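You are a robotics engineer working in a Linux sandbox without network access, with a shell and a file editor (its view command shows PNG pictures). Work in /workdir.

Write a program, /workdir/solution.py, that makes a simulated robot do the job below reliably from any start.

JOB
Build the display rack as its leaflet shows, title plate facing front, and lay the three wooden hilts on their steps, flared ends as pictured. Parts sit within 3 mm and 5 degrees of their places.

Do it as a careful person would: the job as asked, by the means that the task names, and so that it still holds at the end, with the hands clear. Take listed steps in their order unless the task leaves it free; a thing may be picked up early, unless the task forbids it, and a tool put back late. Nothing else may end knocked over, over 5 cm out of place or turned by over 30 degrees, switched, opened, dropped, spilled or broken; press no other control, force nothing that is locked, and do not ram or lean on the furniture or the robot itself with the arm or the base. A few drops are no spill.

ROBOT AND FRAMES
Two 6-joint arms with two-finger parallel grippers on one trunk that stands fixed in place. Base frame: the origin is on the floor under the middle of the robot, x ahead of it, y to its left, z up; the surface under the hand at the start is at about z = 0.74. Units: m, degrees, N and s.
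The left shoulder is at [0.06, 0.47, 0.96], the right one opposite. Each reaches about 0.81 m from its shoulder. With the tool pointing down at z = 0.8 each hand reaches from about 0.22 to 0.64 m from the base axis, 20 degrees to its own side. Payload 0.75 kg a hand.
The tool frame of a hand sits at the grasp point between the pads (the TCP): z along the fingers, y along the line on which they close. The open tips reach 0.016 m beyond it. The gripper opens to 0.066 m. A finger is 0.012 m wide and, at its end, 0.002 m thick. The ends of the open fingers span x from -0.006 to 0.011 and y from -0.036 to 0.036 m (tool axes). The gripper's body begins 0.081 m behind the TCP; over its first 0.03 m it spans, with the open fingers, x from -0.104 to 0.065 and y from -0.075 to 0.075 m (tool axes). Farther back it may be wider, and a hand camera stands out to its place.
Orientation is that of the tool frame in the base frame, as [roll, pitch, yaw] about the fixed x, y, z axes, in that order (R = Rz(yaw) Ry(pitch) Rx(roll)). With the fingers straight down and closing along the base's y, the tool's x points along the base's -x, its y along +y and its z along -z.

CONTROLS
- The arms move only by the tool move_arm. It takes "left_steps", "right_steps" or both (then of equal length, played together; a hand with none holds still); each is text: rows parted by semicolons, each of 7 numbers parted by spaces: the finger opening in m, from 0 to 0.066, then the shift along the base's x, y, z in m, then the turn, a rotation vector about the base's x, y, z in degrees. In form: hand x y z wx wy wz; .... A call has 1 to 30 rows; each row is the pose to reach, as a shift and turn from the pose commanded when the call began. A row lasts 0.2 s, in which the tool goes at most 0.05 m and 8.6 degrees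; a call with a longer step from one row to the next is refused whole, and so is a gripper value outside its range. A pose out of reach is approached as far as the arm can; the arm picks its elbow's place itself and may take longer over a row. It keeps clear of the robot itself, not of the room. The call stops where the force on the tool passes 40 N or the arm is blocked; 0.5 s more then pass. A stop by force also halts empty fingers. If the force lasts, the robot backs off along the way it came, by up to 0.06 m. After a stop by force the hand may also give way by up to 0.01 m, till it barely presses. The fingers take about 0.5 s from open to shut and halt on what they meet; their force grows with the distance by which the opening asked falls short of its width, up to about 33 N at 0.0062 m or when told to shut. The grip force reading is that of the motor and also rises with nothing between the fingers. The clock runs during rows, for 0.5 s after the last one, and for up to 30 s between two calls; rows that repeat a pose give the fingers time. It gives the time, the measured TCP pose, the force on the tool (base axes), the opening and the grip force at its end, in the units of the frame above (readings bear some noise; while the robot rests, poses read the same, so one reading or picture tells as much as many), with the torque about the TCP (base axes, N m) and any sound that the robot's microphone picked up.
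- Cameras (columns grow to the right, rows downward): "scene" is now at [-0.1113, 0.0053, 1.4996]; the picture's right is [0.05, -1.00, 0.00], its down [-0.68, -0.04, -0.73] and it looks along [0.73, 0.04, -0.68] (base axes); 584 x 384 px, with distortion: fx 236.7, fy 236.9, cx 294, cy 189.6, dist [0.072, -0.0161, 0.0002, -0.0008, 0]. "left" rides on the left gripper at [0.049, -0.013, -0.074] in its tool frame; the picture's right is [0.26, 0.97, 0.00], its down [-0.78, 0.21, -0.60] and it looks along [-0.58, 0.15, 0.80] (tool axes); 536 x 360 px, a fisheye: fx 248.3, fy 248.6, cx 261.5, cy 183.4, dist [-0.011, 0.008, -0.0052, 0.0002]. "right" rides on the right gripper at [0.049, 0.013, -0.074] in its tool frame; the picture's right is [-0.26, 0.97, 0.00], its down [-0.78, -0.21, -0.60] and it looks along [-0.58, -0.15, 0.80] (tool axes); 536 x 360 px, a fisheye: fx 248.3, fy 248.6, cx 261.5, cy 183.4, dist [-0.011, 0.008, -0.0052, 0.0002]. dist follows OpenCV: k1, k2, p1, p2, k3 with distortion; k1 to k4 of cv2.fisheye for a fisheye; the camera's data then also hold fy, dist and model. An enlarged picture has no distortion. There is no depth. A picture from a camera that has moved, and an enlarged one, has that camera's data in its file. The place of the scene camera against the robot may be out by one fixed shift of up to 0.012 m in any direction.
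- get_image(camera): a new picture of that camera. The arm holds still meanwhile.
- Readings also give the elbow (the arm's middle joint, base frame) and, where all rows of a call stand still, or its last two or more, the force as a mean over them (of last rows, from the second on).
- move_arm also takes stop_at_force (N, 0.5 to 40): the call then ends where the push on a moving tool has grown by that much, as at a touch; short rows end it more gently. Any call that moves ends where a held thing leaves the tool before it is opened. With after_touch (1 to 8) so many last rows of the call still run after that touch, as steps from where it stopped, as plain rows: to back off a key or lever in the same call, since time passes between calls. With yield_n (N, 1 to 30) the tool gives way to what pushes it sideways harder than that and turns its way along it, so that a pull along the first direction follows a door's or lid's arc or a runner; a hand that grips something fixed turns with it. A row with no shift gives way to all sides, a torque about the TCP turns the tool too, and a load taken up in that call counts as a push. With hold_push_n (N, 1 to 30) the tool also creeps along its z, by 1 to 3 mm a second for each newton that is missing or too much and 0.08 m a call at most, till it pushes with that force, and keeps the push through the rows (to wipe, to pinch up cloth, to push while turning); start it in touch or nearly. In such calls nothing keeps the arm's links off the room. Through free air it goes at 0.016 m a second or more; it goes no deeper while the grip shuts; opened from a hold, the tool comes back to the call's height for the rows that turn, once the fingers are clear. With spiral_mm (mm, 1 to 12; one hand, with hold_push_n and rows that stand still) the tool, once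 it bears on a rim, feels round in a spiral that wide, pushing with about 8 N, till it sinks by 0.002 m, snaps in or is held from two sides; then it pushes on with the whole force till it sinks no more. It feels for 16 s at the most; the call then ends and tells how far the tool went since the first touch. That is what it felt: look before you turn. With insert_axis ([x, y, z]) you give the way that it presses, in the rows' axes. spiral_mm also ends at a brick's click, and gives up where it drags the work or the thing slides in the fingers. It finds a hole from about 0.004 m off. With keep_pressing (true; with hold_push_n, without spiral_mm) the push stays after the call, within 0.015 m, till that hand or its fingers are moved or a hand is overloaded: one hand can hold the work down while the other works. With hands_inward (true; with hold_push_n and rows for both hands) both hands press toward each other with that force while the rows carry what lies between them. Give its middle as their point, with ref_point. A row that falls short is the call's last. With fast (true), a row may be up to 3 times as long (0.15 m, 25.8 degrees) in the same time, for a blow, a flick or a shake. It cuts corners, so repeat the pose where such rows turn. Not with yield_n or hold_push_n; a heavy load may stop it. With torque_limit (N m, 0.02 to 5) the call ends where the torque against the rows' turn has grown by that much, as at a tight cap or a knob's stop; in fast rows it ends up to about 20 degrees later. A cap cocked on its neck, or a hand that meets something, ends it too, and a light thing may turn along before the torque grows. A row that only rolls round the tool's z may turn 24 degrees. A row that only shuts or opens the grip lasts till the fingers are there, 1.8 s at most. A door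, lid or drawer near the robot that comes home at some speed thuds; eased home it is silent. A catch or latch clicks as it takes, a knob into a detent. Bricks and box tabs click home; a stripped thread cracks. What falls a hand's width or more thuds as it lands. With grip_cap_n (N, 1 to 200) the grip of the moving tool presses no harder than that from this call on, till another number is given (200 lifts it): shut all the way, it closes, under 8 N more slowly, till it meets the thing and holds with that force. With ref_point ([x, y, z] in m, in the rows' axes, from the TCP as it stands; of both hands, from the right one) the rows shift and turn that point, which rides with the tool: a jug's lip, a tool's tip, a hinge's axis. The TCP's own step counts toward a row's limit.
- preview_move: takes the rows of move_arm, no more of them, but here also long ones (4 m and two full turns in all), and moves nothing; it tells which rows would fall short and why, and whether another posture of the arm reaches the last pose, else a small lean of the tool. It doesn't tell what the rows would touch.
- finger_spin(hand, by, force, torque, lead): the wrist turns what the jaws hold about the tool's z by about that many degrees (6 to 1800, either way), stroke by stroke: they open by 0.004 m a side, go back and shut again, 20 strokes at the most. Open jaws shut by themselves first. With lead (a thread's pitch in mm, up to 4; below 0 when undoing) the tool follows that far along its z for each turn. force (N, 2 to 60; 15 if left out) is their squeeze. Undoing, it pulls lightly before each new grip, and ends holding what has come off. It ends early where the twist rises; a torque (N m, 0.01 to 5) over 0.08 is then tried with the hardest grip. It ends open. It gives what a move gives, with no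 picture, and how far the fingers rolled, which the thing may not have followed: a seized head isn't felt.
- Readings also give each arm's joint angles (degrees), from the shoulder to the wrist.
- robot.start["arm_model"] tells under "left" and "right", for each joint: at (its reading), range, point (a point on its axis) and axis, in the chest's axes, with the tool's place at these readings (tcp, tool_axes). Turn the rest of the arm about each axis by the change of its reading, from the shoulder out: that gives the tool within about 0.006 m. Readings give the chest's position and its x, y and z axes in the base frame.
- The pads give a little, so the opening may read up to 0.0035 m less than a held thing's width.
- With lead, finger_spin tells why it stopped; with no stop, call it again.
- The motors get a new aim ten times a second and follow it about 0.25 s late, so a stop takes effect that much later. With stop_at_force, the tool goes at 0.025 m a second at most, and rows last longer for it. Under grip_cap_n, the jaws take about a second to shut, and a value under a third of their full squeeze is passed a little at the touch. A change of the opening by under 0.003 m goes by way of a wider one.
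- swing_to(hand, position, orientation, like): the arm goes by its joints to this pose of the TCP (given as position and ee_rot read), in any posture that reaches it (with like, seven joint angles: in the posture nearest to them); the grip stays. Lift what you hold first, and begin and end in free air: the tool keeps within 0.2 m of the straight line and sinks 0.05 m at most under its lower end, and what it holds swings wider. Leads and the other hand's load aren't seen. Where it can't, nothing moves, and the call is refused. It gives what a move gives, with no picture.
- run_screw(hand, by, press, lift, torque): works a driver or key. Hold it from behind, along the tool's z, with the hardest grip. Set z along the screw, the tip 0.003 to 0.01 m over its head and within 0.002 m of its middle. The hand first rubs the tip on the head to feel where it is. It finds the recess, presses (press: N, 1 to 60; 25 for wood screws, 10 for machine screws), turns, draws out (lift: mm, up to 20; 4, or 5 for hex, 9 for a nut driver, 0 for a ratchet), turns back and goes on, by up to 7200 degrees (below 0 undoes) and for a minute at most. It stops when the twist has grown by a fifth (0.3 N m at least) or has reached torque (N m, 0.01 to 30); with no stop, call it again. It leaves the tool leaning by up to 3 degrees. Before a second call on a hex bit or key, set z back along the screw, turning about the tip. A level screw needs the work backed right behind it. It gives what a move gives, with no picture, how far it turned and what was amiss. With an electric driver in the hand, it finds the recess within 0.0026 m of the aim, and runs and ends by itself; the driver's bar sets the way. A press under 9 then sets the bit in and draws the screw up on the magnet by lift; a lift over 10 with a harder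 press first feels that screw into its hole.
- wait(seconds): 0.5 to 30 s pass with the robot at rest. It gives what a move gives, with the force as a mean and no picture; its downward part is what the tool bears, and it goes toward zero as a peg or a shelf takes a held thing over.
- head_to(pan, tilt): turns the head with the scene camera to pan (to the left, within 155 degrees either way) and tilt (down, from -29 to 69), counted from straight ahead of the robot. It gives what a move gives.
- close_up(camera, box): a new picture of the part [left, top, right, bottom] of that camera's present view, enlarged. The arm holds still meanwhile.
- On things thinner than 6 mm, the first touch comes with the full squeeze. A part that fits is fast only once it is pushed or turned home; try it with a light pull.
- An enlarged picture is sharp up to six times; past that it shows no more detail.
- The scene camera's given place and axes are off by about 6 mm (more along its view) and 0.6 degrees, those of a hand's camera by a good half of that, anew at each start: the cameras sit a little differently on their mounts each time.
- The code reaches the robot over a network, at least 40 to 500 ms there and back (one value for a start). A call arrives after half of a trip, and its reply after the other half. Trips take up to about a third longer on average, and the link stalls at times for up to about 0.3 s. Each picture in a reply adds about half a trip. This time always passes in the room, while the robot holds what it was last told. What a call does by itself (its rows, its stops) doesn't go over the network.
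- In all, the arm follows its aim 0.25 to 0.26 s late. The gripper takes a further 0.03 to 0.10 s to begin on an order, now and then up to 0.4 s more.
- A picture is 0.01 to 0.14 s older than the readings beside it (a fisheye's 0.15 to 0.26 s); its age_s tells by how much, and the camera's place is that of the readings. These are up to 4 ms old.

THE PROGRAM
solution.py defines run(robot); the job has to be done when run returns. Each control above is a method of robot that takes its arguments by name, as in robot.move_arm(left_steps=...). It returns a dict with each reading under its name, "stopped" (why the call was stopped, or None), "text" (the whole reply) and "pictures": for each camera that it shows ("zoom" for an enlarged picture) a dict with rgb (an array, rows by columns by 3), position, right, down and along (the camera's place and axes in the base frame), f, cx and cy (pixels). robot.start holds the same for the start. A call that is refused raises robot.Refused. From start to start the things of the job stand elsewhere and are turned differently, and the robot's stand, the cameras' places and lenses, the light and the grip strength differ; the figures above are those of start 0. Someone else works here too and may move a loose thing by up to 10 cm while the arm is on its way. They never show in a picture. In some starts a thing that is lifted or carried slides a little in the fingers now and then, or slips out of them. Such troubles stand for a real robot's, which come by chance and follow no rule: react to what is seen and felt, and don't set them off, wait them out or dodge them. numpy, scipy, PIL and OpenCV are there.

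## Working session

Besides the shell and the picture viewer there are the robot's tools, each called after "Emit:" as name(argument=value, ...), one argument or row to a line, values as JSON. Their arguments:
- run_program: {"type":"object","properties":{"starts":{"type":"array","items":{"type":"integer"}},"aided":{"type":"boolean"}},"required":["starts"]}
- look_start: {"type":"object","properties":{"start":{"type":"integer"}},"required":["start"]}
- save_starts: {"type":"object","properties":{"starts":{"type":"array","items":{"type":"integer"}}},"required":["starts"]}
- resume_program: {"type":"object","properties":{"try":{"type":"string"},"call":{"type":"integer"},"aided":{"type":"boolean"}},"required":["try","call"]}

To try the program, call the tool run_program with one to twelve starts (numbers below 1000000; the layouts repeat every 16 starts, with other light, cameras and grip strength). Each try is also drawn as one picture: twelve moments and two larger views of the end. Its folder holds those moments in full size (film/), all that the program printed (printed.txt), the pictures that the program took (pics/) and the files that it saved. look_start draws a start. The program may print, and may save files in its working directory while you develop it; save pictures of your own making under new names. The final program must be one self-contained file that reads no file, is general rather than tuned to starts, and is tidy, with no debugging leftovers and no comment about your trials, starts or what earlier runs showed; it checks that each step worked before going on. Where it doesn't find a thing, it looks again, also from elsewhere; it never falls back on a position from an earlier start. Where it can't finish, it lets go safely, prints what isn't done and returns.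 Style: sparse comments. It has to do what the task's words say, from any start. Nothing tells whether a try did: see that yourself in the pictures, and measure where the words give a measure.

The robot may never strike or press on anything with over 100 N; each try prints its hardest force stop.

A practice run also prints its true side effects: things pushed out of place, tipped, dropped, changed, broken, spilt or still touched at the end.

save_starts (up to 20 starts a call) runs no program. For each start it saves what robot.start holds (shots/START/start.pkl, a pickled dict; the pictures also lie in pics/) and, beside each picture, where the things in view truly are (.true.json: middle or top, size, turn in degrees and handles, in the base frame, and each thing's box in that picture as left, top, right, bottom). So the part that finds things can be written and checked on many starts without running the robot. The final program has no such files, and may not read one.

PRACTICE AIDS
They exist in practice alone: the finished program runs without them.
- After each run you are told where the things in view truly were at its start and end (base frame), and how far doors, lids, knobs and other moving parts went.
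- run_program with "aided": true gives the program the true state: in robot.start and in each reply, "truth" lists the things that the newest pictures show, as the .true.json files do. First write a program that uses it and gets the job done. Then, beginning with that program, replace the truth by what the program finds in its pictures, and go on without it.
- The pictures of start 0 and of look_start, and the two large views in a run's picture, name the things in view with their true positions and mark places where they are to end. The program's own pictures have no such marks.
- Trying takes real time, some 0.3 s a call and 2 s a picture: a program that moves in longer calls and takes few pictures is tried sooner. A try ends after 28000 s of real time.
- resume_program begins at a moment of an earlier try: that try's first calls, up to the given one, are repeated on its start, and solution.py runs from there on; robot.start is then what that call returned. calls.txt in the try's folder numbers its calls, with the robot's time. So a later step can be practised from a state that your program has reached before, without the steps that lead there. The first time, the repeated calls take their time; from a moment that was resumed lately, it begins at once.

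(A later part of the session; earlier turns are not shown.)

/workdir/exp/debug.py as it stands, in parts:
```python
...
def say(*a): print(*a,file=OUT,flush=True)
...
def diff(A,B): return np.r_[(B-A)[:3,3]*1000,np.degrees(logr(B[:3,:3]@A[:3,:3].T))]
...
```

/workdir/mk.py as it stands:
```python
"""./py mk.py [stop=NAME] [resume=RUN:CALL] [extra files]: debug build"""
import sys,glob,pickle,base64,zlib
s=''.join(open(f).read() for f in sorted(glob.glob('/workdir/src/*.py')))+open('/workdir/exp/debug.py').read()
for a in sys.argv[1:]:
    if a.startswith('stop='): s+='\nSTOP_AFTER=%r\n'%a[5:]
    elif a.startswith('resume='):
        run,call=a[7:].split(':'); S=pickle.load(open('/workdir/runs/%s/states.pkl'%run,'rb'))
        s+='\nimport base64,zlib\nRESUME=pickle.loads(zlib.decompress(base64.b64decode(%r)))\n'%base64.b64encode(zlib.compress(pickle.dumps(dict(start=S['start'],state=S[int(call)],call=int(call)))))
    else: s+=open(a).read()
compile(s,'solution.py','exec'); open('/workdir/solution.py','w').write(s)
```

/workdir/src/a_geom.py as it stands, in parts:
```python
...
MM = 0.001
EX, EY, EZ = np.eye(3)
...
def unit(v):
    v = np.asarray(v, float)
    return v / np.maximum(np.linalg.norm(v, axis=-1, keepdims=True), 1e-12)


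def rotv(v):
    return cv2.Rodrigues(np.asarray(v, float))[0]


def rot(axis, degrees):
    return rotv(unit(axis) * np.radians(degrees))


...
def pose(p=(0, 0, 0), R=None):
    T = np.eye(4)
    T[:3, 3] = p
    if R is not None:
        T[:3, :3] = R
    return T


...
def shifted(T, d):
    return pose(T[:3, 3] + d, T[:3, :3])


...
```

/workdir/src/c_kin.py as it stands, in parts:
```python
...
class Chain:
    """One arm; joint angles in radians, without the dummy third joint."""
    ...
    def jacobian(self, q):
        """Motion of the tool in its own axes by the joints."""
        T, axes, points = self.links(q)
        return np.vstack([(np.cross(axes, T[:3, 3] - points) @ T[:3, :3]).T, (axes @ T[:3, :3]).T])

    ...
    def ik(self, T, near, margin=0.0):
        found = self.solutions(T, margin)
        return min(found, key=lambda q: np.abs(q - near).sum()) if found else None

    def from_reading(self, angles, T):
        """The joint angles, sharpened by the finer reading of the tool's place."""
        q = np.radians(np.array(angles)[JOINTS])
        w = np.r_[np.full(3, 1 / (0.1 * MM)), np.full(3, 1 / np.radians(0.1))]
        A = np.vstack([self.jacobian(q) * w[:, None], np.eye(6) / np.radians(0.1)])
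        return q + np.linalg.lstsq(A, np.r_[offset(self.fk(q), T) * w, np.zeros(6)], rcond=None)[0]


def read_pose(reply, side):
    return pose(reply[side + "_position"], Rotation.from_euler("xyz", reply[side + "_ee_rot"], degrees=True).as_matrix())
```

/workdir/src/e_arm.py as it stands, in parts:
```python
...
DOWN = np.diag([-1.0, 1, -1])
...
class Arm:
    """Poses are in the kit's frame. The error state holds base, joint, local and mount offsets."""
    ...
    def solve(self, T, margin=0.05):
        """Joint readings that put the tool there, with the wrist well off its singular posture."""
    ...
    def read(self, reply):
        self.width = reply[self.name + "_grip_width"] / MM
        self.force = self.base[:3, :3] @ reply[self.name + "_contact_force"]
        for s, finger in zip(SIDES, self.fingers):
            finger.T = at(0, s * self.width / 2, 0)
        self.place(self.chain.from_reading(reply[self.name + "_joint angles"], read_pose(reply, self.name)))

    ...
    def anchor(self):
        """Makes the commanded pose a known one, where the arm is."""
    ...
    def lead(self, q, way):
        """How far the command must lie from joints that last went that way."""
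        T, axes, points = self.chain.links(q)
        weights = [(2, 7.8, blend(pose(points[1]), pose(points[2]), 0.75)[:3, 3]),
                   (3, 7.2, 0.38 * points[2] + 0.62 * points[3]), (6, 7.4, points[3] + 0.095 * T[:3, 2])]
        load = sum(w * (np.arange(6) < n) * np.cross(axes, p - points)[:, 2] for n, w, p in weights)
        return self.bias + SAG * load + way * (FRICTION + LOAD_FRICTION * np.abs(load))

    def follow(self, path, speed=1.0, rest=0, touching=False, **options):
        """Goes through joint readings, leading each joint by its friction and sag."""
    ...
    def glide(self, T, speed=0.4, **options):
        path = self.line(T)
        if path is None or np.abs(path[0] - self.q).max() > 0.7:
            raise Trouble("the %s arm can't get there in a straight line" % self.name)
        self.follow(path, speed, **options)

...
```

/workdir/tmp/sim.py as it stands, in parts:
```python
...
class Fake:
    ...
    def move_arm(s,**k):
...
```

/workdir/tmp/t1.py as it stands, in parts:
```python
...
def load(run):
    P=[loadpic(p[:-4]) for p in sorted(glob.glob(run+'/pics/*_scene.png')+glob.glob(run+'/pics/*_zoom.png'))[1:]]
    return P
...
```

View /workdir/tmp/a.png

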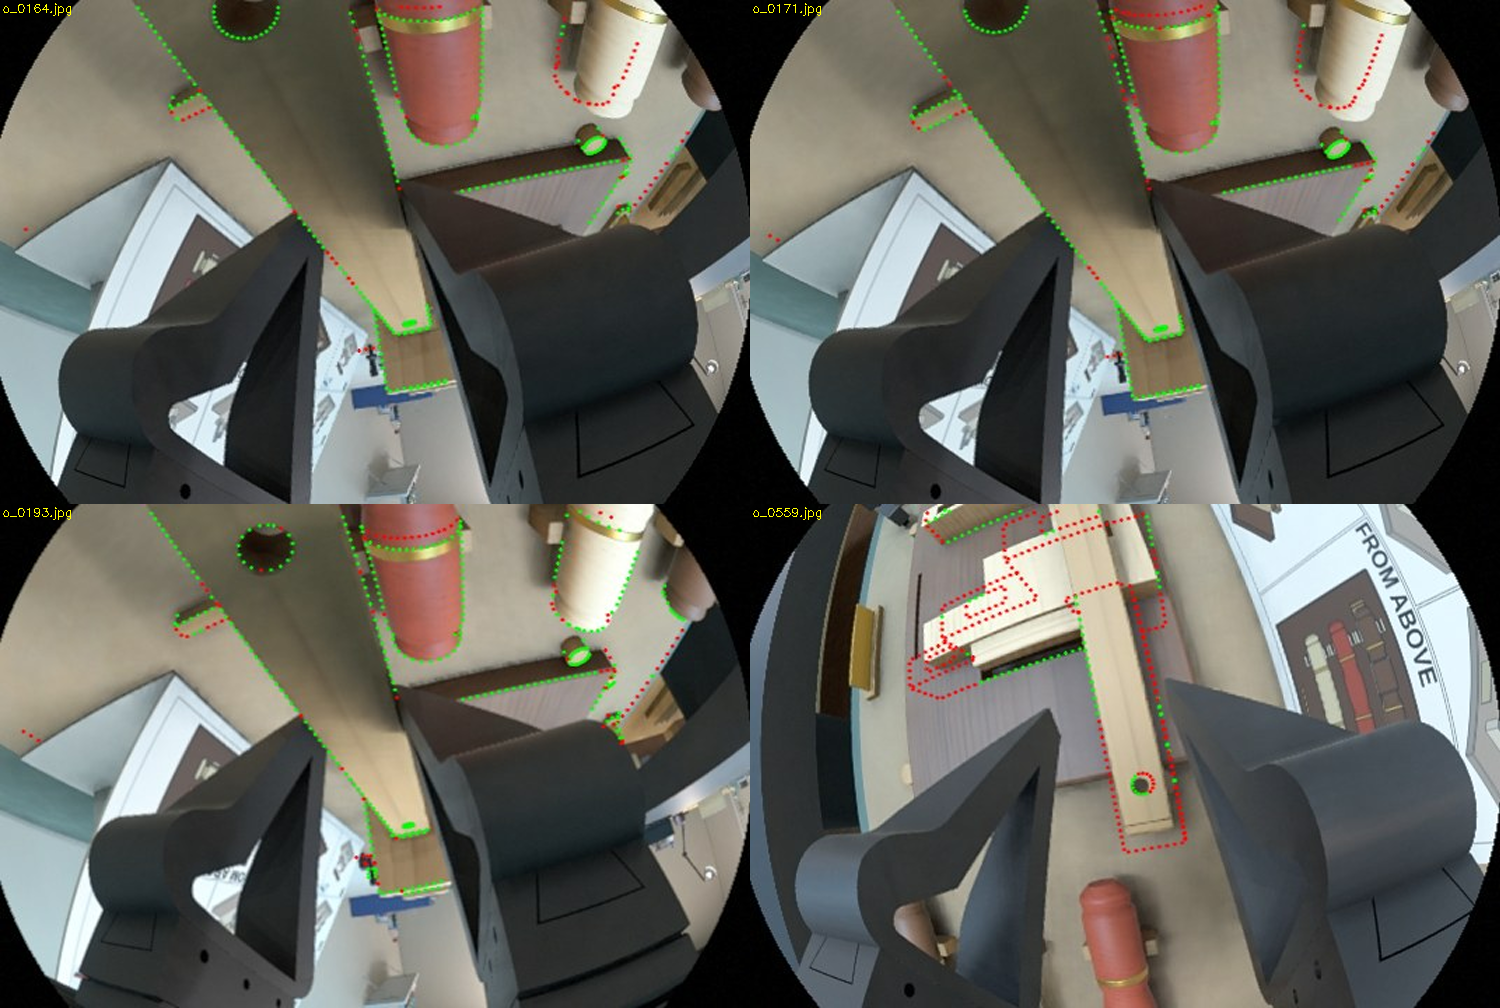

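```bash
cd /workdir && cat > tmp/jr.py <<'E'
exec(open('/workdir/dev.py').read())
def steps(run):
    L=pickle.load(open(run+'/log.pkl','rb')); S=pickle.load(open(run+'/states.pkl','rb'))['start']
    ch={n:Chain(S['arm_model'][n],S['chest position']) for n in ('left','right')}
    push={int(l.split()[1]) for l in open(run+'/trace.txt') if l.strip().startswith('PUSH')}
    inch={int(l.split()[1]) for l in open(run+'/trace.txt') if l.strip().startswith('inch')}
    aimT={}; q={}; aim={}; out=[]
    for n,name,k,o in L:
        if name=='swing_to':
            h=k['hand']; aimT[h]=pose(k['position'],Rotation.from_euler('xyz',k['orientation'],degrees=True).as_matrix())
            q[h]=ch[h].from_reading(o[h+'_joint angles'],read_pose(o,h)); aim[h]=ch[h].ik(aimT[h],q[h])
        if name=='move_arm':
            h='left' if 'left_steps' in k else 'right'; rows=np.array([list(map(float,r.split())) for r in k[h+'_steps'].split(';')])
            r=rows[-1]; T=pose(aimT[h][:3,3]+r[1:4],rotv(np.radians(r[4:]))@aimT[h][:3,:3])
            qq=ch[h].from_reading(o[h+'_joint angles'],read_pose(o,h)); a=ch[h].ik(T,qq,-1)
            if a is None or aim[h] is None: aimT[h],q[h],aim[h]=T,qq,a; continue
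            out.append(dict(n=n,h=h,q0=q[h],q=qq,a0=aim[h],a=a,rows=len(rows),kind='push' if n in push else 'inch' if n in inch else 'other',d=r[1:],ch=ch[h],F=o[h+'_contact_force']))
            aimT[h],q[h],aim[h]=T,qq,a
    return out
if __name__=='__main__':
    S=steps(sys.argv[1]); a,b=int(sys.argv[2]),int(sys.argv[3])
    for s in S:
        if a<=s['n']<=b: print(s['n'],s['kind'][:4],'%2d'%s['rows'],'da',np.degrees(s['a']-s['a0']),'dq',np.degrees(s['q']-s['q0']),'a-q',np.degrees(s['a']-s['q']),'mm %.1f'%(1000*np.linalg.norm(s['d'][:3])))
E
./py tmp/jr.py runs/017_start38 169 200
```

```text
169 othe  2 da [-3.32 -3.04  3.28  0.93  0.39 -3.76] dq [-2.05 -1.42  2.26  0.88  0.5  -2.73] a-q [-0.31 -2.05  0.    0.54 -0.08 -0.42] mm 30.1
170 othe  3 da [ 1.42  2.01 -1.32 -0.08 -0.43  1.31] dq [ 0.74  0.49 -0.38  0.2  -0.26  0.49] a-q [ 0.36 -0.53 -0.93  0.26 -0.25  0.4 ] mm 16.2
172 inch  5 da [ 1.29  0.08 -1.26 -3.56 -0.33  3.77] dq [ 1.4   0.22 -1.39 -3.6  -0.27  4.1 ] a-q [ 0.26 -0.67 -0.8   0.3  -0.31  0.06] mm 5.2
173 inch  2 da [ 0.14 -0.   -0.06  0.63  0.   -0.58] dq [ 0.06  0.01 -0.01  0.72 -0.27 -0.69] a-q [ 0.35 -0.68 -0.84  0.21 -0.04  0.17] mm 2.9
174 inch  2 da [ 0.2   0.01 -0.07 -0.73  0.39  1.22] dq [ 0.21  0.02  0.01 -0.57 -0.    0.81] a-q [ 0.34 -0.69 -0.93  0.06  0.35  0.59] mm 1.9
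175 othe  2 da [-2.21 -2.41  1.95  0.74  0.4  -2.34] dq [-1.72 -1.13  1.25  0.58  0.6  -1.61] a-q [-0.15 -1.98 -0.23  0.21  0.15 -0.14] mm 21.4
176 othe  3 da [ 1.42  2.03 -1.35 -0.42 -0.38  1.35] dq [ 1.    0.7  -0.86 -0.39 -0.1   1.12] a-q [ 0.26 -0.64 -0.73  0.18 -0.13  0.09] mm 16.0
178 inch  2 da [ 0.39  0.1  -0.06 -0.11 -0.4   0.1 ] dq [ 0.37  0.09 -0.12 -0.42 -0.45  0.38] a-q [ 0.28 -0.64 -0.67  0.49 -0.08 -0.19] mm 2.9
179 inch  3 da [ 0.28  0.05 -0.05  0.63 -0.12 -0.03] dq [ 0.13  0.01 -0.    0.89 -0.15 -0.11] a-q [ 0.43 -0.6  -0.72  0.23 -0.04 -0.11] mm 3.8
180 inch  3 da [ 0.26  0.08 -0.07 -0.87 -0.02  0.19] dq [ 0.4  -0.   -0.02 -1.04 -0.19 -0.01] a-q [ 0.29 -0.51 -0.77  0.4   0.13  0.09] mm 1.6
181 othe  2 da [-2.38 -2.25  1.87  1.09  0.71 -2.12] dq [-1.77 -0.68  0.86  0.69  1.11 -1.54] a-q [-0.32 -2.09  0.24  0.81 -0.27 -0.48] mm 21.3
182 othe  3 da [ 1.42  2.04 -1.36 -0.13 -0.38  1.36] dq [ 0.72  0.57 -0.36  0.6  -0.32  0.18] a-q [ 0.39 -0.62 -0.76  0.08 -0.33  0.69] mm 16.2
184 inch  4 da [ 0.78  0.03 -0.59 -1.96 -0.46  2.06] dq [ 0.78  0.02 -0.38 -1.95 -0.58  2.4 ] a-q [ 0.39 -0.61 -0.97  0.07 -0.21  0.36] mm 3.2
185 inch  3 da [ 0.27  0.05 -0.27  0.55 -0.   -0.04] dq [ 0.35 -0.   -0.42 -0.01 -0.01  0.49] a-q [ 0.31 -0.56 -0.82  0.62 -0.2  -0.17] mm 4.3
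186 inch  2 da [ 0.03  0.13  0.    0.22  0.03 -0.88] dq [ 0.06  0.07 -0.05  0.27 -0.17 -0.54] a-q [ 0.28 -0.5  -0.77  0.57  0.   -0.51] mm 1.2
187 othe  2 da [-2.23 -2.3   1.97  0.29  0.68 -1.72] dq [-1.61 -0.94  1.31  0.21  0.72 -1.77] a-q [-0.34 -1.86 -0.1   0.65 -0.04 -0.45] mm 21.6
188 othe  3 da [ 1.42  2.04 -1.35 -0.42 -0.38  1.36] dq [ 0.73  0.56 -0.34  0.17 -0.32  0.43] a-q [ 0.34 -0.39 -1.12  0.06 -0.09  0.47] mm 16.0
190 inch  3 da [ 0.35  0.25 -0.4   0.49 -0.38  0.41] dq [ 0.36  0.43 -0.72  0.08 -0.09  0.87] a-q [ 0.33 -0.56 -0.8   0.47 -0.38  0.  ] mm 4.8
191 inch  2 da [ 0.25 -0.   -0.    0.02 -0.19 -0.63] dq [ 0.24  0.01 -0.04  0.04 -0.36 -0.18] a-q [ 0.34 -0.57 -0.76  0.44 -0.21 -0.45] mm 2.1
192 inch  2 da [ 0.12  0.02 -0.04 -0.32  0.3   0.64] dq [ 0.16  0.02 -0.01 -0.17  0.15 -0.01] a-q [ 0.3  -0.58 -0.79  0.29 -0.06  0.21] mm 1.4
193 othe  2 da [-2.26 -2.38  2.01  0.79  0.18 -2.17] dq [-1.74 -1.05  1.36  0.72  0.06 -1.89] a-q [-0.22 -1.91 -0.14  0.36  0.05 -0.07] mm 21.6
194 othe  3 da [ 1.42  2.04 -1.36 -0.43 -0.38  1.36] dq [ 0.93  0.52 -0.49 -0.32 -0.1   1.07] a-q [ 0.27 -0.39 -1.    0.24 -0.22  0.23] mm 16.0
196 inch  3 da [ 0.39  0.26 -0.33 -0.   -0.23  0.29] dq [ 0.24  0.38 -0.53 -0.08 -0.07  0.41] a-q [ 0.42 -0.51 -0.8   0.32 -0.37  0.11] mm 3.6
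197 inch  3 da [ 0.41 -0.   -0.   -0.05 -0.18  0.18] dq [ 0.49  0.1  -0.06 -0.03 -0.23  0.38] a-q [ 0.34 -0.61 -0.75  0.3  -0.33 -0.09] mm 3.3
198 inch  2 da [ 0.01 -0.   -0.16  0.29  0.31 -0.59] dq [ 0.03 -0.    0.    0.04 -0.17 -0.24] a-q [ 0.32 -0.61 -0.91  0.55  0.15 -0.45] mm 1.6
199 push  5 da [ 1.09  0.67 -1.42 -0.7   0.26  2.13] dq [ 0.29  0.35 -0.77 -0.47  0.4   0.86] a-q [ 1.13 -0.28 -1.56  0.33  0.01  0.82] mm 9.5
200 othe  2 da [-3.31 -3.09  3.32  1.01  0.27 -3.8 ] dq [-1.86 -1.35  1.83  0.75  0.17 -2.57] a-q [-0.32 -2.02 -0.07  0.59  0.11 -0.4 ] mm 30.3
```

```bash
cd /workdir && cat > tmp/jr2.py <<'E'
exec(open('/workdir/tmp/jr.py').read().split("if __name__")[0])
class A: pass
rows=[]
for run in sorted(glob.glob('/workdir/runs/017_*')):
    S=steps(run); prev=None
    for s in S:
        a=A(); a.chain=s['ch']; a.bias=0
        s['sag']=Arm.lead(a,s['q'],np.zeros(6)); s['F']=Arm.lead(a,s['q'],np.ones(6))-s['sag']
        s['J']=s['ch'].jacobian(s['q']); s['run']=run
        if prev and prev['h']==s['h'] and s['kind']=='inch': rows.append((prev,s))
        prev=s
pickle.dump([({k:v for k,v in p.items() if k!='ch'},{k:v for k,v in s.items() if k!='ch'}) for p,s in rows],open('/workdir/tmp/inch.pkl','wb'))
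print(len(rows))
D=np.degrees
# per joint: lag (a-q-sag) versus dq
for j in range(6):
    dq=np.array([D(s['q']-s['q0'])[j] for p,s in rows]); lag=np.array([D(s['a']-s['q']-s['sag'])[j] for p,s in rows])
    run=np.array([hash(s['run']+s['h']) for p,s in rows])
    t=''
    for lo,hi in((-9,-0.4),(-0.4,-0.15),(-0.15,-0.05),(-0.05,0.05),(0.05,0.15),(0.15,0.4),(0.4,9)):
        m=(dq>lo)&(dq<=hi); t+=' | %3d %5.2f+-%.2f'%(m.sum(),lag[m].mean() if m.any() else 0,lag[m].std() if m.any() else 0)
    print(j,t)
# cartesian: da-dq in the tool's frame
for lo,hi in((0,1.5),(1.5,2.5),(2.5,4),(4,9)):
    R=[(p,s) for p,s in rows if lo<np.linalg.norm(s['d'][:3])*1000<=hi]
    e=np.array([s['J']@((s['q']-s['q0'])-(s['a']-s['a0'])) for p,s in R]); e=np.c_[e[:,:3]*1000,D(e[:,3:])]
    print(lo,hi,len(R),e.std(0))
# regression of wrist joints' (dq - da) on previous lag
for j in range(6):
    y=np.array([D(s['a']-s['q']-s['sag'])[j] for p,s in rows]); x=np.array([D(p['a']-p['q']-p['sag'])[j] for p,s in rows]); da=np.array([D(s['a']-s['a0'])[j] for p,s in rows])
    X=np.c_[x,np.tanh(da/0.3),da,np.ones(len(x))]; c=np.linalg.lstsq(X,y,rcond=None)[0]; print(j,c,'res %.3f'%(y-X@c).std(),'raw %.3f'%y.std())
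E
./py tmp/jr2.py
```

```text
559
0  |   0  0.00+-0.00 |  10 -0.17+-0.30 |  17 -0.16+-0.27 | 145  0.15+-0.34 |  83  0.43+-0.27 | 167  0.42+-0.26 | 137  0.41+-0.24
1  |   2 -0.74+-0.11 |   8 -0.72+-0.21 |   9 -0.54+-0.51 | 214  0.63+-0.27 | 112  0.74+-0.22 | 141  0.80+-0.25 |  73  0.87+-0.29
2  | 159 -0.30+-0.25 | 119 -0.26+-0.23 |  99 -0.23+-0.21 | 140 -0.04+-0.31 |  19  0.36+-0.34 |  10  0.35+-0.22 |  13  0.54+-0.21
3  | 166 -0.29+-0.38 |  73 -0.17+-0.33 |  57 -0.15+-0.34 |  95 -0.07+-0.35 |  34  0.10+-0.31 |  65  0.03+-0.22 |  68 -0.01+-0.25
4  |  88 -0.07+-0.17 | 122 -0.11+-0.24 |  53 -0.12+-0.22 | 114 -0.07+-0.24 |  42  0.03+-0.38 |  74  0.06+-0.29 |  66  0.10+-0.31
5  |  38 -0.15+-0.22 |  31 -0.34+-0.27 |  23 -0.35+-0.33 |  89  0.01+-0.42 |  29  0.14+-0.30 | 103  0.21+-0.30 | 246  0.25+-0.30
0 1.5 103 [0.65 0.8  0.47 0.22 0.2  0.3 ]
1.5 2.5 143 [0.83 0.72 0.56 0.2  0.21 0.28]
2.5 4 182 [0.83 0.72 0.58 0.17 0.2  0.27]
4 9 128 [1.17 0.75 0.65 0.21 0.24 0.22]
0 [ 0.96  0.03  0.02 -0.  ] res 0.095 raw 0.324
1 [0.93 0.03 0.04 0.01] res 0.091 raw 0.372
2 [ 0.74  0.09 -0.02  0.03] res 0.154 raw 0.324
3 [0.58 0.14 0.06 0.  ] res 0.228 raw 0.354
4 [ 0.51  0.16 -0.03 -0.01] res 0.189 raw 0.268
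5 [ 0.37  0.26  0.04 -0.07] res 0.243 raw 0.370
```

```bash
cd /workdir && cat > tmp/jr3.py <<'E'
exec(open('/workdir/tmp/jr.py').read().split("if __name__")[0])
D=np.degrees
rows=pickle.load(open('/workdir/tmp/inch.pkl','rb'))
def cart(s,v): e=s['J']@v; return np.r_[e[:3]*1000,D(e[3:])]
for lo,hi in((0,0.15),(0.15,0.3),(0.3,0.5),(0.5,0.8),(0.8,9)):
    R=[(p,s) for p,s in rows if lo<D(np.linalg.norm(s['d'][3:]*np.pi/180))<=hi]
    e=np.array([cart(s,(s['q']-s['q0'])-(s['a']-s['a0'])) for p,s in R]); print('rot',lo,hi,len(R),e.std(0))
for n in (2,3,4,5):
    R=[(p,s) for p,s in rows if s['rows']==n]
    e=np.array([cart(s,(s['q']-s['q0'])-(s['a']-s['a0'])) for p,s in R]); print('rows',n,len(R),e.std(0))
e=np.array([cart(s,(s['q']-s['q0'])-(s['a']-s['a0'])) for p,s in rows]); print(np.corrcoef(e.T))
e=np.array([D((s['q']-s['q0'])-(s['a']-s['a0'])) for p,s in rows]); print(np.corrcoef(e.T), e.std(0))
# still calls
for run in sorted(glob.glob('/workdir/runs/017_*'))[:2]:
    for s in steps(run):
        if np.abs(s['d']).max()<1e-5: print(s['n'],s['rows'],D(s['q']-s['q0']))
E
./py tmp/jr3.py; ls exp tmp/*.py | tr '\n' ' '
```

```text
rot 0 0.15 40 [0.54 0.54 0.42 0.12 0.07 0.13]
rot 0.15 0.3 78 [0.84 0.62 0.6  0.16 0.16 0.21]
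rot 0.3 0.5 123 [0.73 0.76 0.57 0.21 0.21 0.22]
rot 0.5 0.8 169 [0.86 0.76 0.59 0.2  0.22 0.3 ]
rot 0.8 9 147 [1.14 0.89 0.62 0.23 0.25 0.3 ]
rows 2 285 [0.76 0.76 0.53 0.2  0.2  0.28]
rows 3 223 [0.86 0.76 0.6  0.19 0.21 0.26]
rows 4 31 [1.29 0.76 0.81 0.2  0.2  0.24]
rows 5 9 [2.14 0.28 0.37 0.13 0.25 0.19]
[[ 1.    0.06 -0.11 -0.11  0.48 -0.1 ]
 [ 0.06  1.   -0.24 -0.67  0.05 -0.07]
 [-0.11 -0.24  1.    0.1   0.02  0.02]
 [-0.11 -0.67  0.1   1.   -0.09  0.05]
 [ 0.48  0.05  0.02 -0.09  1.    0.  ]
 [-0.1  -0.07  0.02  0.05  0.    1.  ]]
[[ 1.   -0.11 -0.1  -0.31 -0.19  0.32]
 [-0.11  1.   -0.53  0.04  0.45 -0.01]
 [-0.1  -0.53  1.    0.21 -0.58 -0.19]
 [-0.31  0.04  0.21  1.   -0.12 -0.65]
 [-0.19  0.45 -0.58 -0.12  1.    0.05]
 [ 0.32 -0.01 -0.19 -0.65  0.05  1.  ]] [0.1  0.1  0.17 0.31 0.23 0.36]
37 2 [-0.05  0.03 -0.1   0.43 -0.08  0.01]
66 2 [ 0.03 -0.02 -0.04  0.04  0.42 -0.07]
76 2 [-0.08  0.07 -0.06  0.1   0.06 -0.37]
93 2 [ 0.02  0.01 -0.03 -0.02  0.03  0.01]
105 2 [ 0.2   0.03 -0.06  0.01 -0.26 -0.09]
290 2 [ 0.01 -0.04 -0.01  0.19 -0.02 -0.2 ]
306 2 [ 0.07  0.13 -0.43 -0.51  0.09  0.07]
332 2 [-0.    0.   -0.13 -0.02  0.28 -0.03]
342 2 [ 0.01  0.15 -0.2   0.01  0.32  0.03]
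37 2 [-0.01  0.14 -0.15  0.11  0.07  0.01]
73 2 [-0.01  0.01 -0.07  0.1   0.31 -0.25]
83 2 [-0.09  0.07 -0.19  0.21  0.11 -0.33]
99 2 [ 0.02 -0.01  0.01 -0.05 -0.33  0.07]
tmp/cal.py tmp/fg.py tmp/fl.py tmp/fl2.py tmp/g.py tmp/h1.py tmp/jr.py tmp/jr2.py tmp/jr3.py tmp/lay.py tmp/pic.py tmp/s2.py tmp/s3.py tmp/sim.py tmp/t1.py tmp/t2.py tmp/v.py  exp: common.py debug.py e1.py e2.py e3.py e4.py e5.py 
```

```bash
cd /workdir && wc -l exp/*.py; head -50 exp/e5.py; head -40 exp/e3.py; ls runs | cut -c1-3 | uniq -c | tr '\n' ' '
```

```text
   92 exp/common.py
  118 exp/debug.py
   48 exp/e1.py
   19 exp/e2.py
   46 exp/e3.py
   21 exp/e4.py
   15 exp/e5.py
  359 total

def body(robot):
    arms={k:Arm(robot,k) for k in SIDES}
    for a in arms.values():
        T=pose([0.2,0.62*a.side,1.08],toolR(0,0)); a.follow([a.solve(T)])
    robot.head_to(pan=0,tilt=47)
    pic=robot.get_image(camera='scene')['pictures']['scene']; v=View(pic,Frame(camera_pose(pic)))
    P=np.array([(x,y,0.76) for x in np.arange(0.2,0.91,0.05) for y in np.arange(-0.6,0.61,0.05)])
    uv=v.project(P); uv=uv[v.inside(uv)]
    tile=v.size*0.58*v.f[0]/v.size[0]; lo,hi=uv.min(0),uv.max(0)
    n=np.ceil(((hi-lo)/tile-0.1)/0.9).astype(int)
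    for c in itertools.product(*(np.linspace(lo[k],hi[k]-tile[k],n[k]) for k in (0,1))):
        c=np.array(c)
        if ((uv>c)&(uv<c+tile)).all(1).sum()>3: robot.close_up(camera='scene',box=[int(x) for x in np.r_[c,c+tile]])
    print(n)

def trials(W,arm,goal,depth,host,plan):
    part=arm.held
    for n,(dx,dy,dz) in enumerate(plan+[(0,0,0)]*4):
        G=goal(); up=lambda h: shifted(G,np.array([dx,dy,h])*MM)@pose(R=rot(EZ,dz))
        arm.glide(shifted(arm.tool.world,[0,0,max(0.001,G[2,3]+(depth+16)*MM-part.world[2,3])]),touching=True)
        arm.glide(W.tool_for(arm,up(depth+12)))
        W.look(arm,G[:3,3],0,[part,host]); G=goal(); es=[]
        for h in (7,4,1.5):
            arm.glide(W.tool_for(arm,up(depth+h))); es.append(diff(up(depth+h),part.world))
        pre=diff(G,part.world)
        arm.glide(W.tool_for(arm,up(depth-4)),0.06,touching=True); mid=diff(G,part.world); end=mid
        if mid[2]<depth-2:
            arm.glide(shifted(arm.tool.world,[0,0,-(mid[2]+4)*MM]),0.1,touching=True); end=diff(G,part.world)
        print('TRIAL',part.name,dx,dy,dz,'steps',es[0][:3],es[1][:3],'pre',pre,'mid',mid[:3],'end',end,'OK' if end[2]<2 else 'no')
        if n>=len(plan) and end[2]<2: return True
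def body(robot):
    W=World(robot); arm=W.arms[1]; other=W.arms[-1]
    ups=sorted([p for p in W.parts if p.name=='upright'],key=lambda p:p.T[1,3]); up=ups[0]
    def inspect(part,p):
        if abs(W.O[1]-0.01)>0.02: return
        T=part.world.copy(); T[:3,:3]=rot(EZ,35); T[:3,3]=[-0.03,0.0,0.16]
        W.goto(arm,W.tool_for(arm,T)); c=apply(part.world,np.array(p)*MM)
        R=toolR(90,62); W.goto(other,pose(c-R[:,2]*0.07-R[:,0]*0.05,R))
        W.look(other,c,70,[]); W.look(other,c,140,[]); W.goto(other,pose([-0.2,-0.5,0.3],toolR(0,0)))
    W.goto(arm,pose([0,0.15,0.2],toolR(0,10))); W.look(arm,None,0,[W.plinth])
    W.pick(arm,up,tipgrasp([8,0,35],toolR(0,15)),19,0.07)
    arm.glide(shifted(arm.tool.world,[0,0,0.04]),touching=True); W.look(arm,up.world[:3,3],0,[up]); inspect(up,[-35,0,-10])
    goal=lambda: W.plinth.world@at(SLOT_X,SLOT_Y,PLINTH_TOP)
    W.goto(arm,W.tool_for(arm,shifted(goal(),[0,0,0.04])))
    if not trials(W,arm,goal,15,W.plinth,[(0,0,0),(0,0.8,0),(0,-0.8,0),(0,1.5,0),(0,-1.5,0),(1.5,0,0),(-1.5,0,0)]): return
    W.drop(arm,19); arm.glide(shifted(arm.tool.world,[0,0,0.08])); W.look(arm,up.world[:3,3],200,[up,W.plinth]); print('upright',diff(goal(),up.world))
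    best=None; ob=None
    for sd in [p for p in W.parts if p.name=='saddle']:
        for k in (0,180):
            G=pose(R=rot(EZ,k))@tipgrasp([0,0,5],toolR(0,10)); q=arm.solve(sd.world@G)
            if q is not None and arm.solve(shifted(sd.world@G,[0,0,0.07])) is not None:
                c=W.obstacles(arm,[sd]).clearance(arm.hand(sd.world@G,32))-abs(q[5])*0.002
                if best is None or c>best[0]: best=(c,sd,k)
    c,sd,k=best; sd.T=sd.T@pose(R=rot(EZ,k)); sd.expect(sd.sg); print('saddle',c,sd.T[:3,3])
      1 002       1 003       6 004       1 005       2 006       1 007       1 008       1 009       1 010       1 011       1 012       4 013       1 014      12 015       4 016       4 017 
```

```bash
cd /workdir && cat > exp/e6.py <<'E'
def run(robot):
    side=-1; arm=Arm(robot,side); name=arm.name; out=[]
    conds=[(0.5,0,1,0),(1,0,1,0),(2,0,1,0),(4,0,1,0),(2,0,4,0),(2,0,1,3),(2,0,10,0),(2,0.03,1,0),(2,0.1,1,0),(2,0.4,1,0),(2,0.4,1,3),(2,0.4,6,0),(0.2,0,1,0),(0.0,0.2,1,0)]
    T0=pose([0.5,-0.22,0.98],rot(EX,45)@rot(EZ,-90)@DOWN); u=unit([0.15,1,-0.3]); w=unit([0.3,0.5,0.8])
    if arm.solve(T0) is None: T0=pose([0.5,-0.22,0.98],rot(EX,45)@rot(EZ,90)@DOWN)
    for mm,deg,rows,rest in conds:
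        arm.follow([arm.solve(shifted(T0,-0.02*u))]); arm.glide(T0); R=[]
        for k in range(13):
            m=max(mm,2) if k==0 else mm
            s=['0.066 %.6f %.6f %.6f %.5f %.5f %.5f'%(*(u*m*MM*min(1,(i+1)/rows)),*(w*deg*min(1,(i+1)/rows))) for i in range(rows+rest)]
            o=robot.move_arm(**{name+'_steps':';'.join(s)}); A=read_pose(o,name)
            B=read_pose(robot.wait(seconds=0.5),name) if k%4==3 else None
            R.append((A,B))
        arm.read(o); arm.anchor()
        d=np.array([diff(a[0],b[0])-np.r_[u*mm,w*deg] for a,b in zip(R,R[1:])]); c=np.array([diff(a,b) for a,b in R if b is not None])
        say(mm,deg,rows,rest,'mean',d.mean(0),'std',d.std(0),'total',np.cumsum(d-d.mean(0),0).std(0),'creep',np.abs(c).mean(0)); out.append(R)
    pickle.dump((conds,out),open('noise.pkl','wb'))
E
./py mk.py exp/e6.py
```

```text
(no output)
```

Emit:
run_program(
  starts=[33,36],
)

```text
start 33: the program ran to its end; ended at 288 s after 267 calls; force stops 0; side effects: none; picture: runs/018_start33/film.png
truly, at the start (base frame, m): stepped upright middle [0.513, 0.225, 0.805], turned -90.0 degrees; stepped upright middle [0.513, 0.295, 0.805], turned -90.0 degrees; oak tie rail middle [0.615, -0.359, 0.759], turned -44.0 degrees; locking peg middle [0.66, 0.275, 0.782], turned -118.0 degrees; locking peg middle [0.614, 0.29, 0.782], turned -1.0 degrees; hilt saddle middle [0.351, 0.307, 0.767], turned 170.0 degrees; hilt saddle middle [0.307, 0.403, 0.767], turned 70.0 degrees; hilt saddle middle [0.449, 0.425, 0.767], turned -119.0 degrees; hilt saddle middle [0.654, 0.337, 0.767], turned 129.0 degrees; hilt saddle middle [0.302, 0.153, 0.767], turned 149.0 degrees; hilt saddle middle [0.532, 0.411, 0.767], turned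 -62.0 degrees; brass title plate middle [0.303, 0.01, 0.767], turned -90.0 degrees; cream wooden hilt middle [0.408, -0.3, 0.774], turned -90.0 degrees; red wooden hilt middle [0.483, -0.3, 0.774], turned -90.0 degrees; brown wooden hilt middle [0.333, -0.3, 0.774], turned -90.0 degrees; walnut plinth middle [0.455, 0.01, 0.761], turned -90.0 degrees
truly, at the end (base frame, m): stepped upright middle [0.513, 0.225, 0.805], turned -90.0 degrees; stepped upright middle [0.513, 0.295, 0.805], turned -90.0 degrees; oak tie rail middle [0.615, -0.359, 0.759], turned -44.0 degrees; locking peg middle [0.66, 0.275, 0.782], turned -118.0 degrees; locking peg middle [0.614, 0.29, 0.782], turned -1.0 degrees; hilt saddle middle [0.351, 0.307, 0.767], turned 170.0 degrees; hilt saddle middle [0.307, 0.403, 0.767], turned 70.0 degrees; hilt saddle middle [0.449, 0.425, 0.767], turned -119.0 degrees; hilt saddle middle [0.654, 0.337, 0.767], turned 129.0 degrees; hilt saddle middle [0.302, 0.153, 0.767], turned 149.0 degrees; hilt saddle middle [0.532, 0.411, 0.767], turned -62.0 degrees; brass title plate middle [0.303, 0.01, 0.767], turned -90.0 degrees; cream wooden hilt middle [0.408, -0.3, 0.774], turned -90.0 degrees; red wooden hilt middle [0.483, -0.3, 0.774], turned -90.0 degrees; brown wooden hilt middle [0.333, -0.3, 0.774], turned -90.0 degrees; walnut plinth middle [0.455, 0.01, 0.761], turned -90.0 degrees

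start 36: the program ran to its end; ended at 339 s after 267 calls; force stops 0; side effects: none; picture: runs/018_start36/film.png
truly, at the start (base frame, m): stepped upright middle [0.513, 0.175, 0.805], turned -90.0 degrees; stepped upright middle [0.513, 0.245, 0.805], turned -90.0 degrees; oak tie rail middle [0.568, -0.345, 0.769], turned -90.0 degrees; locking peg middle [0.325, 0.379, 0.782], turned 43.0 degrees; locking peg middle [0.632, 0.33, 0.782], turned 30.0 degrees; hilt saddle middle [0.484, 0.364, 0.767], turned -87.0 degrees; hilt saddle middle [0.634, 0.274, 0.767], turned 172.0 degrees; hilt saddle middle [0.403, 0.326, 0.768], turned 27.0 degrees; hilt saddle middle [0.361, 0.298, 0.767], turned -5.0 degrees; hilt saddle middle [0.562, 0.357, 0.767], turned 73.0 degrees; hilt saddle middle [0.285, 0.043, 0.767], turned 178.0 degrees; brass title plate middle [0.303, -0.04, 0.767], turned -90.0 degrees; cream wooden hilt middle [0.408, -0.35, 0.774], turned -90.0 degrees; red wooden hilt middle [0.483, -0.35, 0.774], turned -90.0 degrees; brown wooden hilt middle [0.333, -0.35, 0.774], turned -90.0 degrees; walnut plinth middle [0.455, -0.04, 0.761], turned -90.0 degrees
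truly, at the end (base frame, m): stepped upright middle [0.513, 0.175, 0.805], turned -90.0 degrees; stepped upright middle [0.513, 0.245, 0.805], turned -90.0 degrees; oak tie rail middle [0.568, -0.345, 0.769], turned -90.0 degrees; locking peg middle [0.325, 0.379, 0.782], turned 43.0 degrees; locking peg middle [0.632, 0.33, 0.782], turned 30.0 degrees; hilt saddle middle [0.484, 0.364, 0.767], turned -87.0 degrees; hilt saddle middle [0.634, 0.274, 0.767], turned 172.0 degrees; hilt saddle middle [0.403, 0.326, 0.768], turned 27.0 degrees; hilt saddle middle [0.361, 0.298, 0.767], turned -5.0 degrees; hilt saddle middle [0.562, 0.357, 0.767], turned 73.0 degrees; hilt saddle middle [0.285, 0.043, 0.767], turned 178.0 degrees; brass title plate middle [0.303, -0.04, 0.767], turned -90.0 degrees; cream wooden hilt middle [0.408, -0.35, 0.774], turned -90.0 degrees; red wooden hilt middle [0.483, -0.35, 0.774], turned -90.0 degrees; brown wooden hilt middle [0.333, -0.35, 0.774], turned -90.0 degrees; walnut plinth middle [0.455, -0.04, 0.761], turned -90.0 degrees
```

```bash
cd /workdir && cat runs/018_start33/trace.txt runs/018_start36/trace.txt
```

```text
0.5 0 1 0 mean [ 0.09  0.05  0.1  -0.   -0.01  0.  ] std [0.29 0.42 0.37 0.   0.05 0.09] total [0.27 0.33 0.32 0.   0.04 0.06] creep [0.1  0.2  0.07 0.   0.02 0.06]
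1 0 1 0 mean [-0.07 -0.05  0.03  0.01  0.    0.01] std [0.22 0.35 0.46 0.05 0.05 0.08] total [0.17 0.27 0.33 0.03 0.03 0.05] creep [0.2  0.27 0.17 0.   0.05 0.07]
2 0 1 0 mean [ 0.07 -0.01  0.02  0.    0.    0.  ] std [0.62 0.58 0.57 0.06 0.   0.  ] total [0.39 0.43 0.41 0.04 0.   0.  ] creep [0.17 0.27 0.1  0.03 0.05 0.03]
4 0 1 0 mean [ 0.06 -0.02 -0.03 -0.    0.01 -0.  ] std [0.39 0.33 0.29 0.04 0.02 0.07] total [0.29 0.3  0.37 0.05 0.02 0.05] creep [0.2  0.17 0.13 0.   0.02 0.06]
2 0 4 0 mean [ 0.05  0.04  0.08  0.   -0.01  0.  ] std [0.5  0.46 0.81 0.07 0.1  0.08] total [0.59 0.42 0.65 0.06 0.08 0.05] creep [0.1  0.23 0.13 0.   0.   0.03]
2 0 1 3 mean [ 0.01  0.   -0.15 -0.01  0.01 -0.01] std [0.34 0.47 0.49 0.03 0.05 0.1 ] total [0.35 0.33 0.47 0.03 0.03 0.09] creep [0.1  0.13 0.1  0.   0.02 0.09]
2 0 10 0 mean [ 0.1  -0.02 -0.05  0.   -0.01 -0.01] std [0.23 0.52 0.78 0.07 0.13 0.06] total [0.25 0.42 0.51 0.04 0.08 0.06] creep [0.17 0.23 0.   0.   0.02 0.06]
2 0.03 1 0 mean [ 0.05 -0.04  0.03 -0.01  0.01  0.02] std [0.57 0.57 0.42 0.04 0.06 0.08] total [0.54 0.42 0.29 0.05 0.08 0.1 ] creep [0.07 0.3  0.13 0.   0.05 0.07]
2 0.1 1 0 mean [ 0.09  0.03 -0.03 -0.01  0.02 -0.03] std [0.35 0.49 0.46 0.1  0.11 0.09] total [0.24 0.34 0.42 0.09 0.1  0.09] creep [0.17 0.17 0.1  0.   0.02 0.01]
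2 0.4 1 0 mean [ 0.03  0.04 -0.11  0.01  0.02 -0.05] std [0.48 0.59 0.89 0.12 0.19 0.09] total [0.42 0.55 0.69 0.09 0.14 0.08] creep [0.1  0.2  0.07 0.   0.02 0.06]
2 0.4 1 3 mean [ 0.07  0.   -0.11 -0.04  0.01 -0.03] std [0.51 0.47 0.46 0.11 0.16 0.14] total [0.3  0.46 0.36 0.12 0.11 0.1 ] creep [0.07 0.13 0.1  0.   0.02 0.06]
2 0.4 6 0 mean [-0.03  0.03 -0.09  0.    0.01  0.01] std [0.65 0.45 0.8  0.15 0.19 0.13] total [0.51 0.35 0.49 0.1  0.13 0.11] creep [0.1  0.1  0.1  0.   0.05 0.05]
0.2 0 1 0 mean [ 0.12  0.01 -0.    0.   -0.02 -0.  ] std [0.18 0.26 0.28 0.   0.03 0.05] total [0.14 0.27 0.35 0.   0.03 0.03] creep [0.1  0.1  0.07 0.   0.05 0.03]
0.0 0.2 1 0 mean [-0.14  0.33 -0.02 -0.01  0.01 -0.01] std [0.62 0.29 0.39 0.11 0.18 0.21] total [0.57 0.19 0.28 0.1  0.12 0.13] creep [0.1  0.1  0.2  0.   0.02 0.09]
0.5 0 1 0 mean [ 0.04  0.04  0.02 -0.   -0.01 -0.01] std [0.22 0.39 0.21 0.   0.05 0.04] total [0.24 0.31 0.32 0.   0.06 0.04] creep [0.1  0.13 0.07 0.   0.02 0.02]
1 0 1 0 mean [ 0.06 -0.14  0.06  0.01 -0.01 -0.01] std [0.43 0.55 0.38 0.03 0.05 0.07] total [0.46 0.32 0.31 0.03 0.04 0.05] creep [0.2  0.23 0.13 0.03 0.   0.07]
2 0 1 0 mean [ 0.09  0.05 -0.1  -0.    0.    0.  ] std [0.54 0.62 0.32 0.04 0.04 0.07] total [0.42 0.38 0.26 0.03 0.03 0.06] creep [0.13 0.17 0.13 0.03 0.   0.03]
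4 0 1 0 mean [ 0.11  0.09  0.05  0.    0.01 -0.  ] std [0.43 0.46 0.31 0.06 0.05 0.09] total [0.41 0.28 0.39 0.04 0.03 0.06] creep [0.23 0.2  0.17 0.   0.   0.03]
2 0 4 0 mean [ 0.02 -0.   -0.08 -0.01 -0.01 -0.01] std [0.41 0.43 0.4  0.05 0.1  0.06] total [0.38 0.31 0.38 0.03 0.09 0.05] creep [0.13 0.27 0.1  0.   0.   0.  ]
2 0 1 3 mean [-0.01  0.05 -0.08  0.    0.    0.  ] std [0.4  0.51 0.7  0.   0.06 0.05] total [0.36 0.35 0.51 0.   0.07 0.05] creep [0.13 0.2  0.1  0.   0.02 0.02]
2 0 10 0 mean [ 0.01 -0.03 -0.06 -0.01  0.01  0.01] std [0.5  0.64 0.46 0.03 0.1  0.07] total [0.48 0.49 0.41 0.03 0.08 0.05] creep [0.13 0.43 0.17 0.   0.02 0.04]
2 0.03 1 0 mean [ 0.07 -0.04  0.01 -0.    0.03 -0.03] std [0.55 0.58 0.41 0.06 0.07 0.07] total [0.37 0.5  0.33 0.06 0.08 0.07] creep [0.17 0.23 0.1  0.   0.05 0.08]
2 0.1 1 0 mean [ 0.02  0.1  -0.04  0.01 -0.02  0.01] std [0.46 0.55 0.62 0.09 0.15 0.12] total [0.37 0.47 0.59 0.07 0.13 0.1 ] creep [0.13 0.27 0.1  0.03 0.05 0.05]
2 0.4 1 0 mean [ 0.09 -0.15 -0.11 -0.    0.01 -0.03] std [0.71 0.43 0.55 0.12 0.16 0.09] total [0.47 0.38 0.38 0.06 0.12 0.08] creep [0.23 0.43 0.1  0.   0.02 0.09]
2 0.4 1 3 mean [ 0.02  0.1  -0.06 -0.01 -0.02 -0.01] std [0.6  0.78 0.49 0.1  0.15 0.24] total [0.37 0.6  0.29 0.06 0.1  0.15] creep [0.1  0.17 0.1  0.03 0.02 0.06]
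2 0.4 6 0 mean [ 0.08  0.06 -0.06  0.    0.03 -0.02] std [0.6  0.66 0.77 0.12 0.22 0.18] total [0.42 0.46 0.48 0.06 0.14 0.13] creep [0.13 0.13 0.1  0.03 0.   0.  ]
0.2 0 1 0 mean [ 0.11  0.07  0.06  0.   -0.02 -0.  ] std [0.31 0.32 0.15 0.   0.06 0.08] total [0.25 0.28 0.17 0.   0.05 0.04] creep [0.1  0.13 0.1  0.   0.02 0.06]
0.0 0.2 1 0 mean [-0.11  0.34  0.    0.01  0.02  0.01] std [0.59 0.37 0.7  0.1  0.2  0.22] total [0.46 0.25 0.54 0.07 0.13 0.15] creep [0.17 0.07 0.1  0.   0.05 0.07]
```

```bash
cd /workdir && cat tmp/t2.py | head -40; cat tmp/sim.py
```

```text
from dev import *
import time
class Fake:
    def __init__(s,run):
        s.P=[loadpic(p[:-4]) for p in sorted(glob.glob(run+'/pics/*_scene.png')+glob.glob(run+'/pics/*_zoom.png'))[1:]]
    def head_to(s,**k): pass
    def get_image(s,**k): return {'pictures':{'scene':s.P[0]}}
def truth(n):
    d=json.load(open('shots/%d/pics/000_scene.true.json'%(n%16))); return d['things'] if isinstance(d,dict) else d
def bench(run):
    r=Fake(run); b=Bench(r); b.zooms=lambda v,P:[View(p,v.frame) for p in r.P[1:]]; b.base=b.find_kit(); b.views=b.photograph([]); return b
def origin(tr):
    U=min([t['centre'] for t in tr if t['name']=='stepped upright'],key=lambda c:c[1]); return np.array([U[0]-0.0575,U[1]-0.215,0.752])
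def err(p,tr,O):
    c=[t for t in tr if all(w in t['name'] for w in p.name.split())]; t=min(c,key=lambda t:np.linalg.norm(t['centre']-O-p.centre)); return (p.centre-t['centre']+O)*1000,t
def report(b,tr,O,kinds):
    out=[]
    for k in kinds:
        s='%s %d/%d:'%(k.name,k.count-b.missing(k),k.count)
        for p in b.loose(k):
            e=np.linalg.norm(err(p,tr,O)[0]); s+=' %.2f'%p.merit+('(%.0fmm!)'%e if e>3 else '')
        out.append(s)
    return ' | '.join(out)
if __name__=='__main__':
  for run in sys.argv[1:]:
    n=int(run.split('start')[1]); t0=time.time(); b=bench(run); tr=truth(n); O=origin(tr)
    b.hunt(b.kinds,b.views); print('==',n%16,'%.1fs'%(time.time()-t0),report(b,tr,O,b.kinds))
    ks=list(filter(b.missing,b.kinds))
    if ks:
        t0=time.time(); b.hunt(ks,b.views,thorough=True,enough=0.5); print('     %.1fs'%(time.time()-t0),report(b,tr,O,ks))
"""kinematic dry run of the job on the true layouts, no vision"""
from dev import *
import time
def truth(n):
    d=json.load(open('shots/%d/pics/000_scene.true.json'%(n%16))); return d['things'] if isinstance(d,dict) else d
def toolinfo(T):
    z=T[:3,2]; return 'tilt %2.0f az %4.0f camz %.1f'%(between(z,-EZ),np.degrees(np.arctan2(z[1],z[0])),(T@nominal_mount(1))[2,2])
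class Fake:
    def __init__(s,n):
        s.start=pickle.load(open('shots/%d/start.pkl'%n,'rb')); s.t=0; s.calls=0; s.looks=0; s.worst=[]
        s.ch={k:Chain(s.start['arm_model'][k],s.start['chest position']) for k in ('left','right')}
        s.q={k:np.radians(np.array(s.start[k+'_joint angles'])[JOINTS]) for k in s.ch}; s.w={k:0.066 for k in s.ch}; s.catch={k:0 for k in s.ch}
    def reply(s):
        r={'stopped':None,'time':s.t}; s.calls+=1
        for k in s.ch:
            T=s.ch[k].fk(s.q[k]); r[k+'_position']=T[:3,3]; r[k+'_ee_rot']=Rotation.from_matrix(T[:3,:3]).as_euler('xyz',degrees=True)
            r[k+'_joint angles']=np.degrees(np.insert(s.q[k],2,0)); r[k+'_grip_width']=max(s.w[k],s.catch[k]); r[k+'_contact_force']=np.zeros(3)
        return r
    def swing_to(s,**k): return s.reply()
    def move_arm(s,**k):
        for side in s.ch:
            if side+'_steps' in k:
                A=s.ch[side].fk(s.q[side]); rows=[np.array(r.split(),float) for r in k[side+'_steps'].split(';')]; s.t+=0.2*len(rows)+0.8
                for r in rows:
                    T=pose(A[:3,3]+r[1:4],rotv(np.radians(r[4:]))@A[:3,:3]); q=s.ch[side].ik(T,s.q[side],-0.01); s.w[side]=r[0]
                    if q is None or np.abs(q-s.q[side]).max()>0.8: print('   !! row unreachable/jump',side,None if q is None else np.degrees(q-s.q[side]))
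                    if q is not None: s.q[side]=q
        return s.reply()
Arm.calibrate=lambda s,v:None
Arm.lead=lambda s,q,w:s.bias
class F: views=[None]
def look(self,arm,parts=(),hosts=()):
    self.robot.t+=0.5; self.robot.looks=getattr(self.robot,'looks',0)+1
    for p in parts:
        p.merit=0.8
        g=getattr(self,'seating',None)
        if g is not None and g.firm and p.parent is not None and g.error(p.world)[0]<0: p.T=inv(p.parent.world)@shifted(p.world,g.way*g.error(p.world)[0]*MM)
    return F
Job.look=look
def search(s,k): raise Trouble('lost')
Job.search=search
_close=Job.close_on
def close_on(self,arm,part,grasp):
    self.robot.catch[arm.name]=(grasp.width-1)*MM; _close(self,arm,part,grasp)
    LINE.append('%s[%s w%.0f p%s]'%(arm.name[0].upper(),toolinfo(arm.tool.world),grasp.width,(apply(grasp.T,[0.003,0,0.013])*1000).round().astype(int)))
Job.close_on=close_on
_set=Job.set_in
def set_in(self,arm,goal):
    g=Grasp(inv(arm.held.world)@arm.tool.world,arm.width+1); T=goal.world@g.T; q=arm.solve(T,0)
    LINE.append('-> %s bend %.2f wrist %.2f room %.1f'%(toolinfo(T),q[2]-.2,q[4],self.obstacles(arm).clearance(arm.hand(T,g.opening-4))*1000))
    self.seating=goal; _set(self,arm,goal); self.seating=None
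Job.set_in=set_in
def build(n):
    r=Fake(n); j=Job(r); tr=truth(n); U=min([t['centre'] for t in tr if t['name']=='stepped upright'],key=lambda c:c[1]); O=np.array([U[0]-0.0575,U[1]-0.215,0.752])
    K={k.name:k for k in j.bench.kinds}
    def add(name,R,c): k=K[name]; j.bench.parts.append(Part(k,pose(c-R@k.centre,R),FLAT))
    for t in tr:
        c=np.array(t['centre'])-O; n=t['name']; R=rot(EZ,t['yaw']+90)
        if n=='stepped upright': add('upright',np.eye(3),c)
        if n=='hilt saddle': add('saddle',R@rot(EX if t['tilt']>80 else EY,t['tilt']),c)
        if n=='locking peg': add('peg',R,c)
        if n=='oak tie rail': add('rail',rot(EZ,t['yaw']),c)
        if 'wooden hilt' in n: add(n.replace('wooden ',''),rot(EZ,t['yaw'])@rot(EY,90),c)
    for k in j.bench.kinds:
        if j.bench.missing(k) and k.homes: j.bench.parts.append(Part(k,k.homes[0],FLAT))
    for a in j.arms.values(): a.follow([a.rest])
    for a in j.arms.values(): a.base=pose(-O); a.place(a.q)
    return j
if __name__=='__main__':
  for n in map(int,sys.argv[1:]):
    j=build(n); print('== layout',n)
    for g in j.goals:
        LINE=[]; t=time.time(); t0=j.robot.t
        try: j.achieve(g)
        except Trouble as e: print('FAILED',e,LINE); break
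        print('%-16s %4.1fs %3.0f'%(g.name.replace(' of step','')[:16],time.time()-t,j.robot.t-t0),' '.join(LINE),flush=True)
    print('sim',j.robot.t,'calls',j.robot.calls,'looks',j.robot.looks)
```

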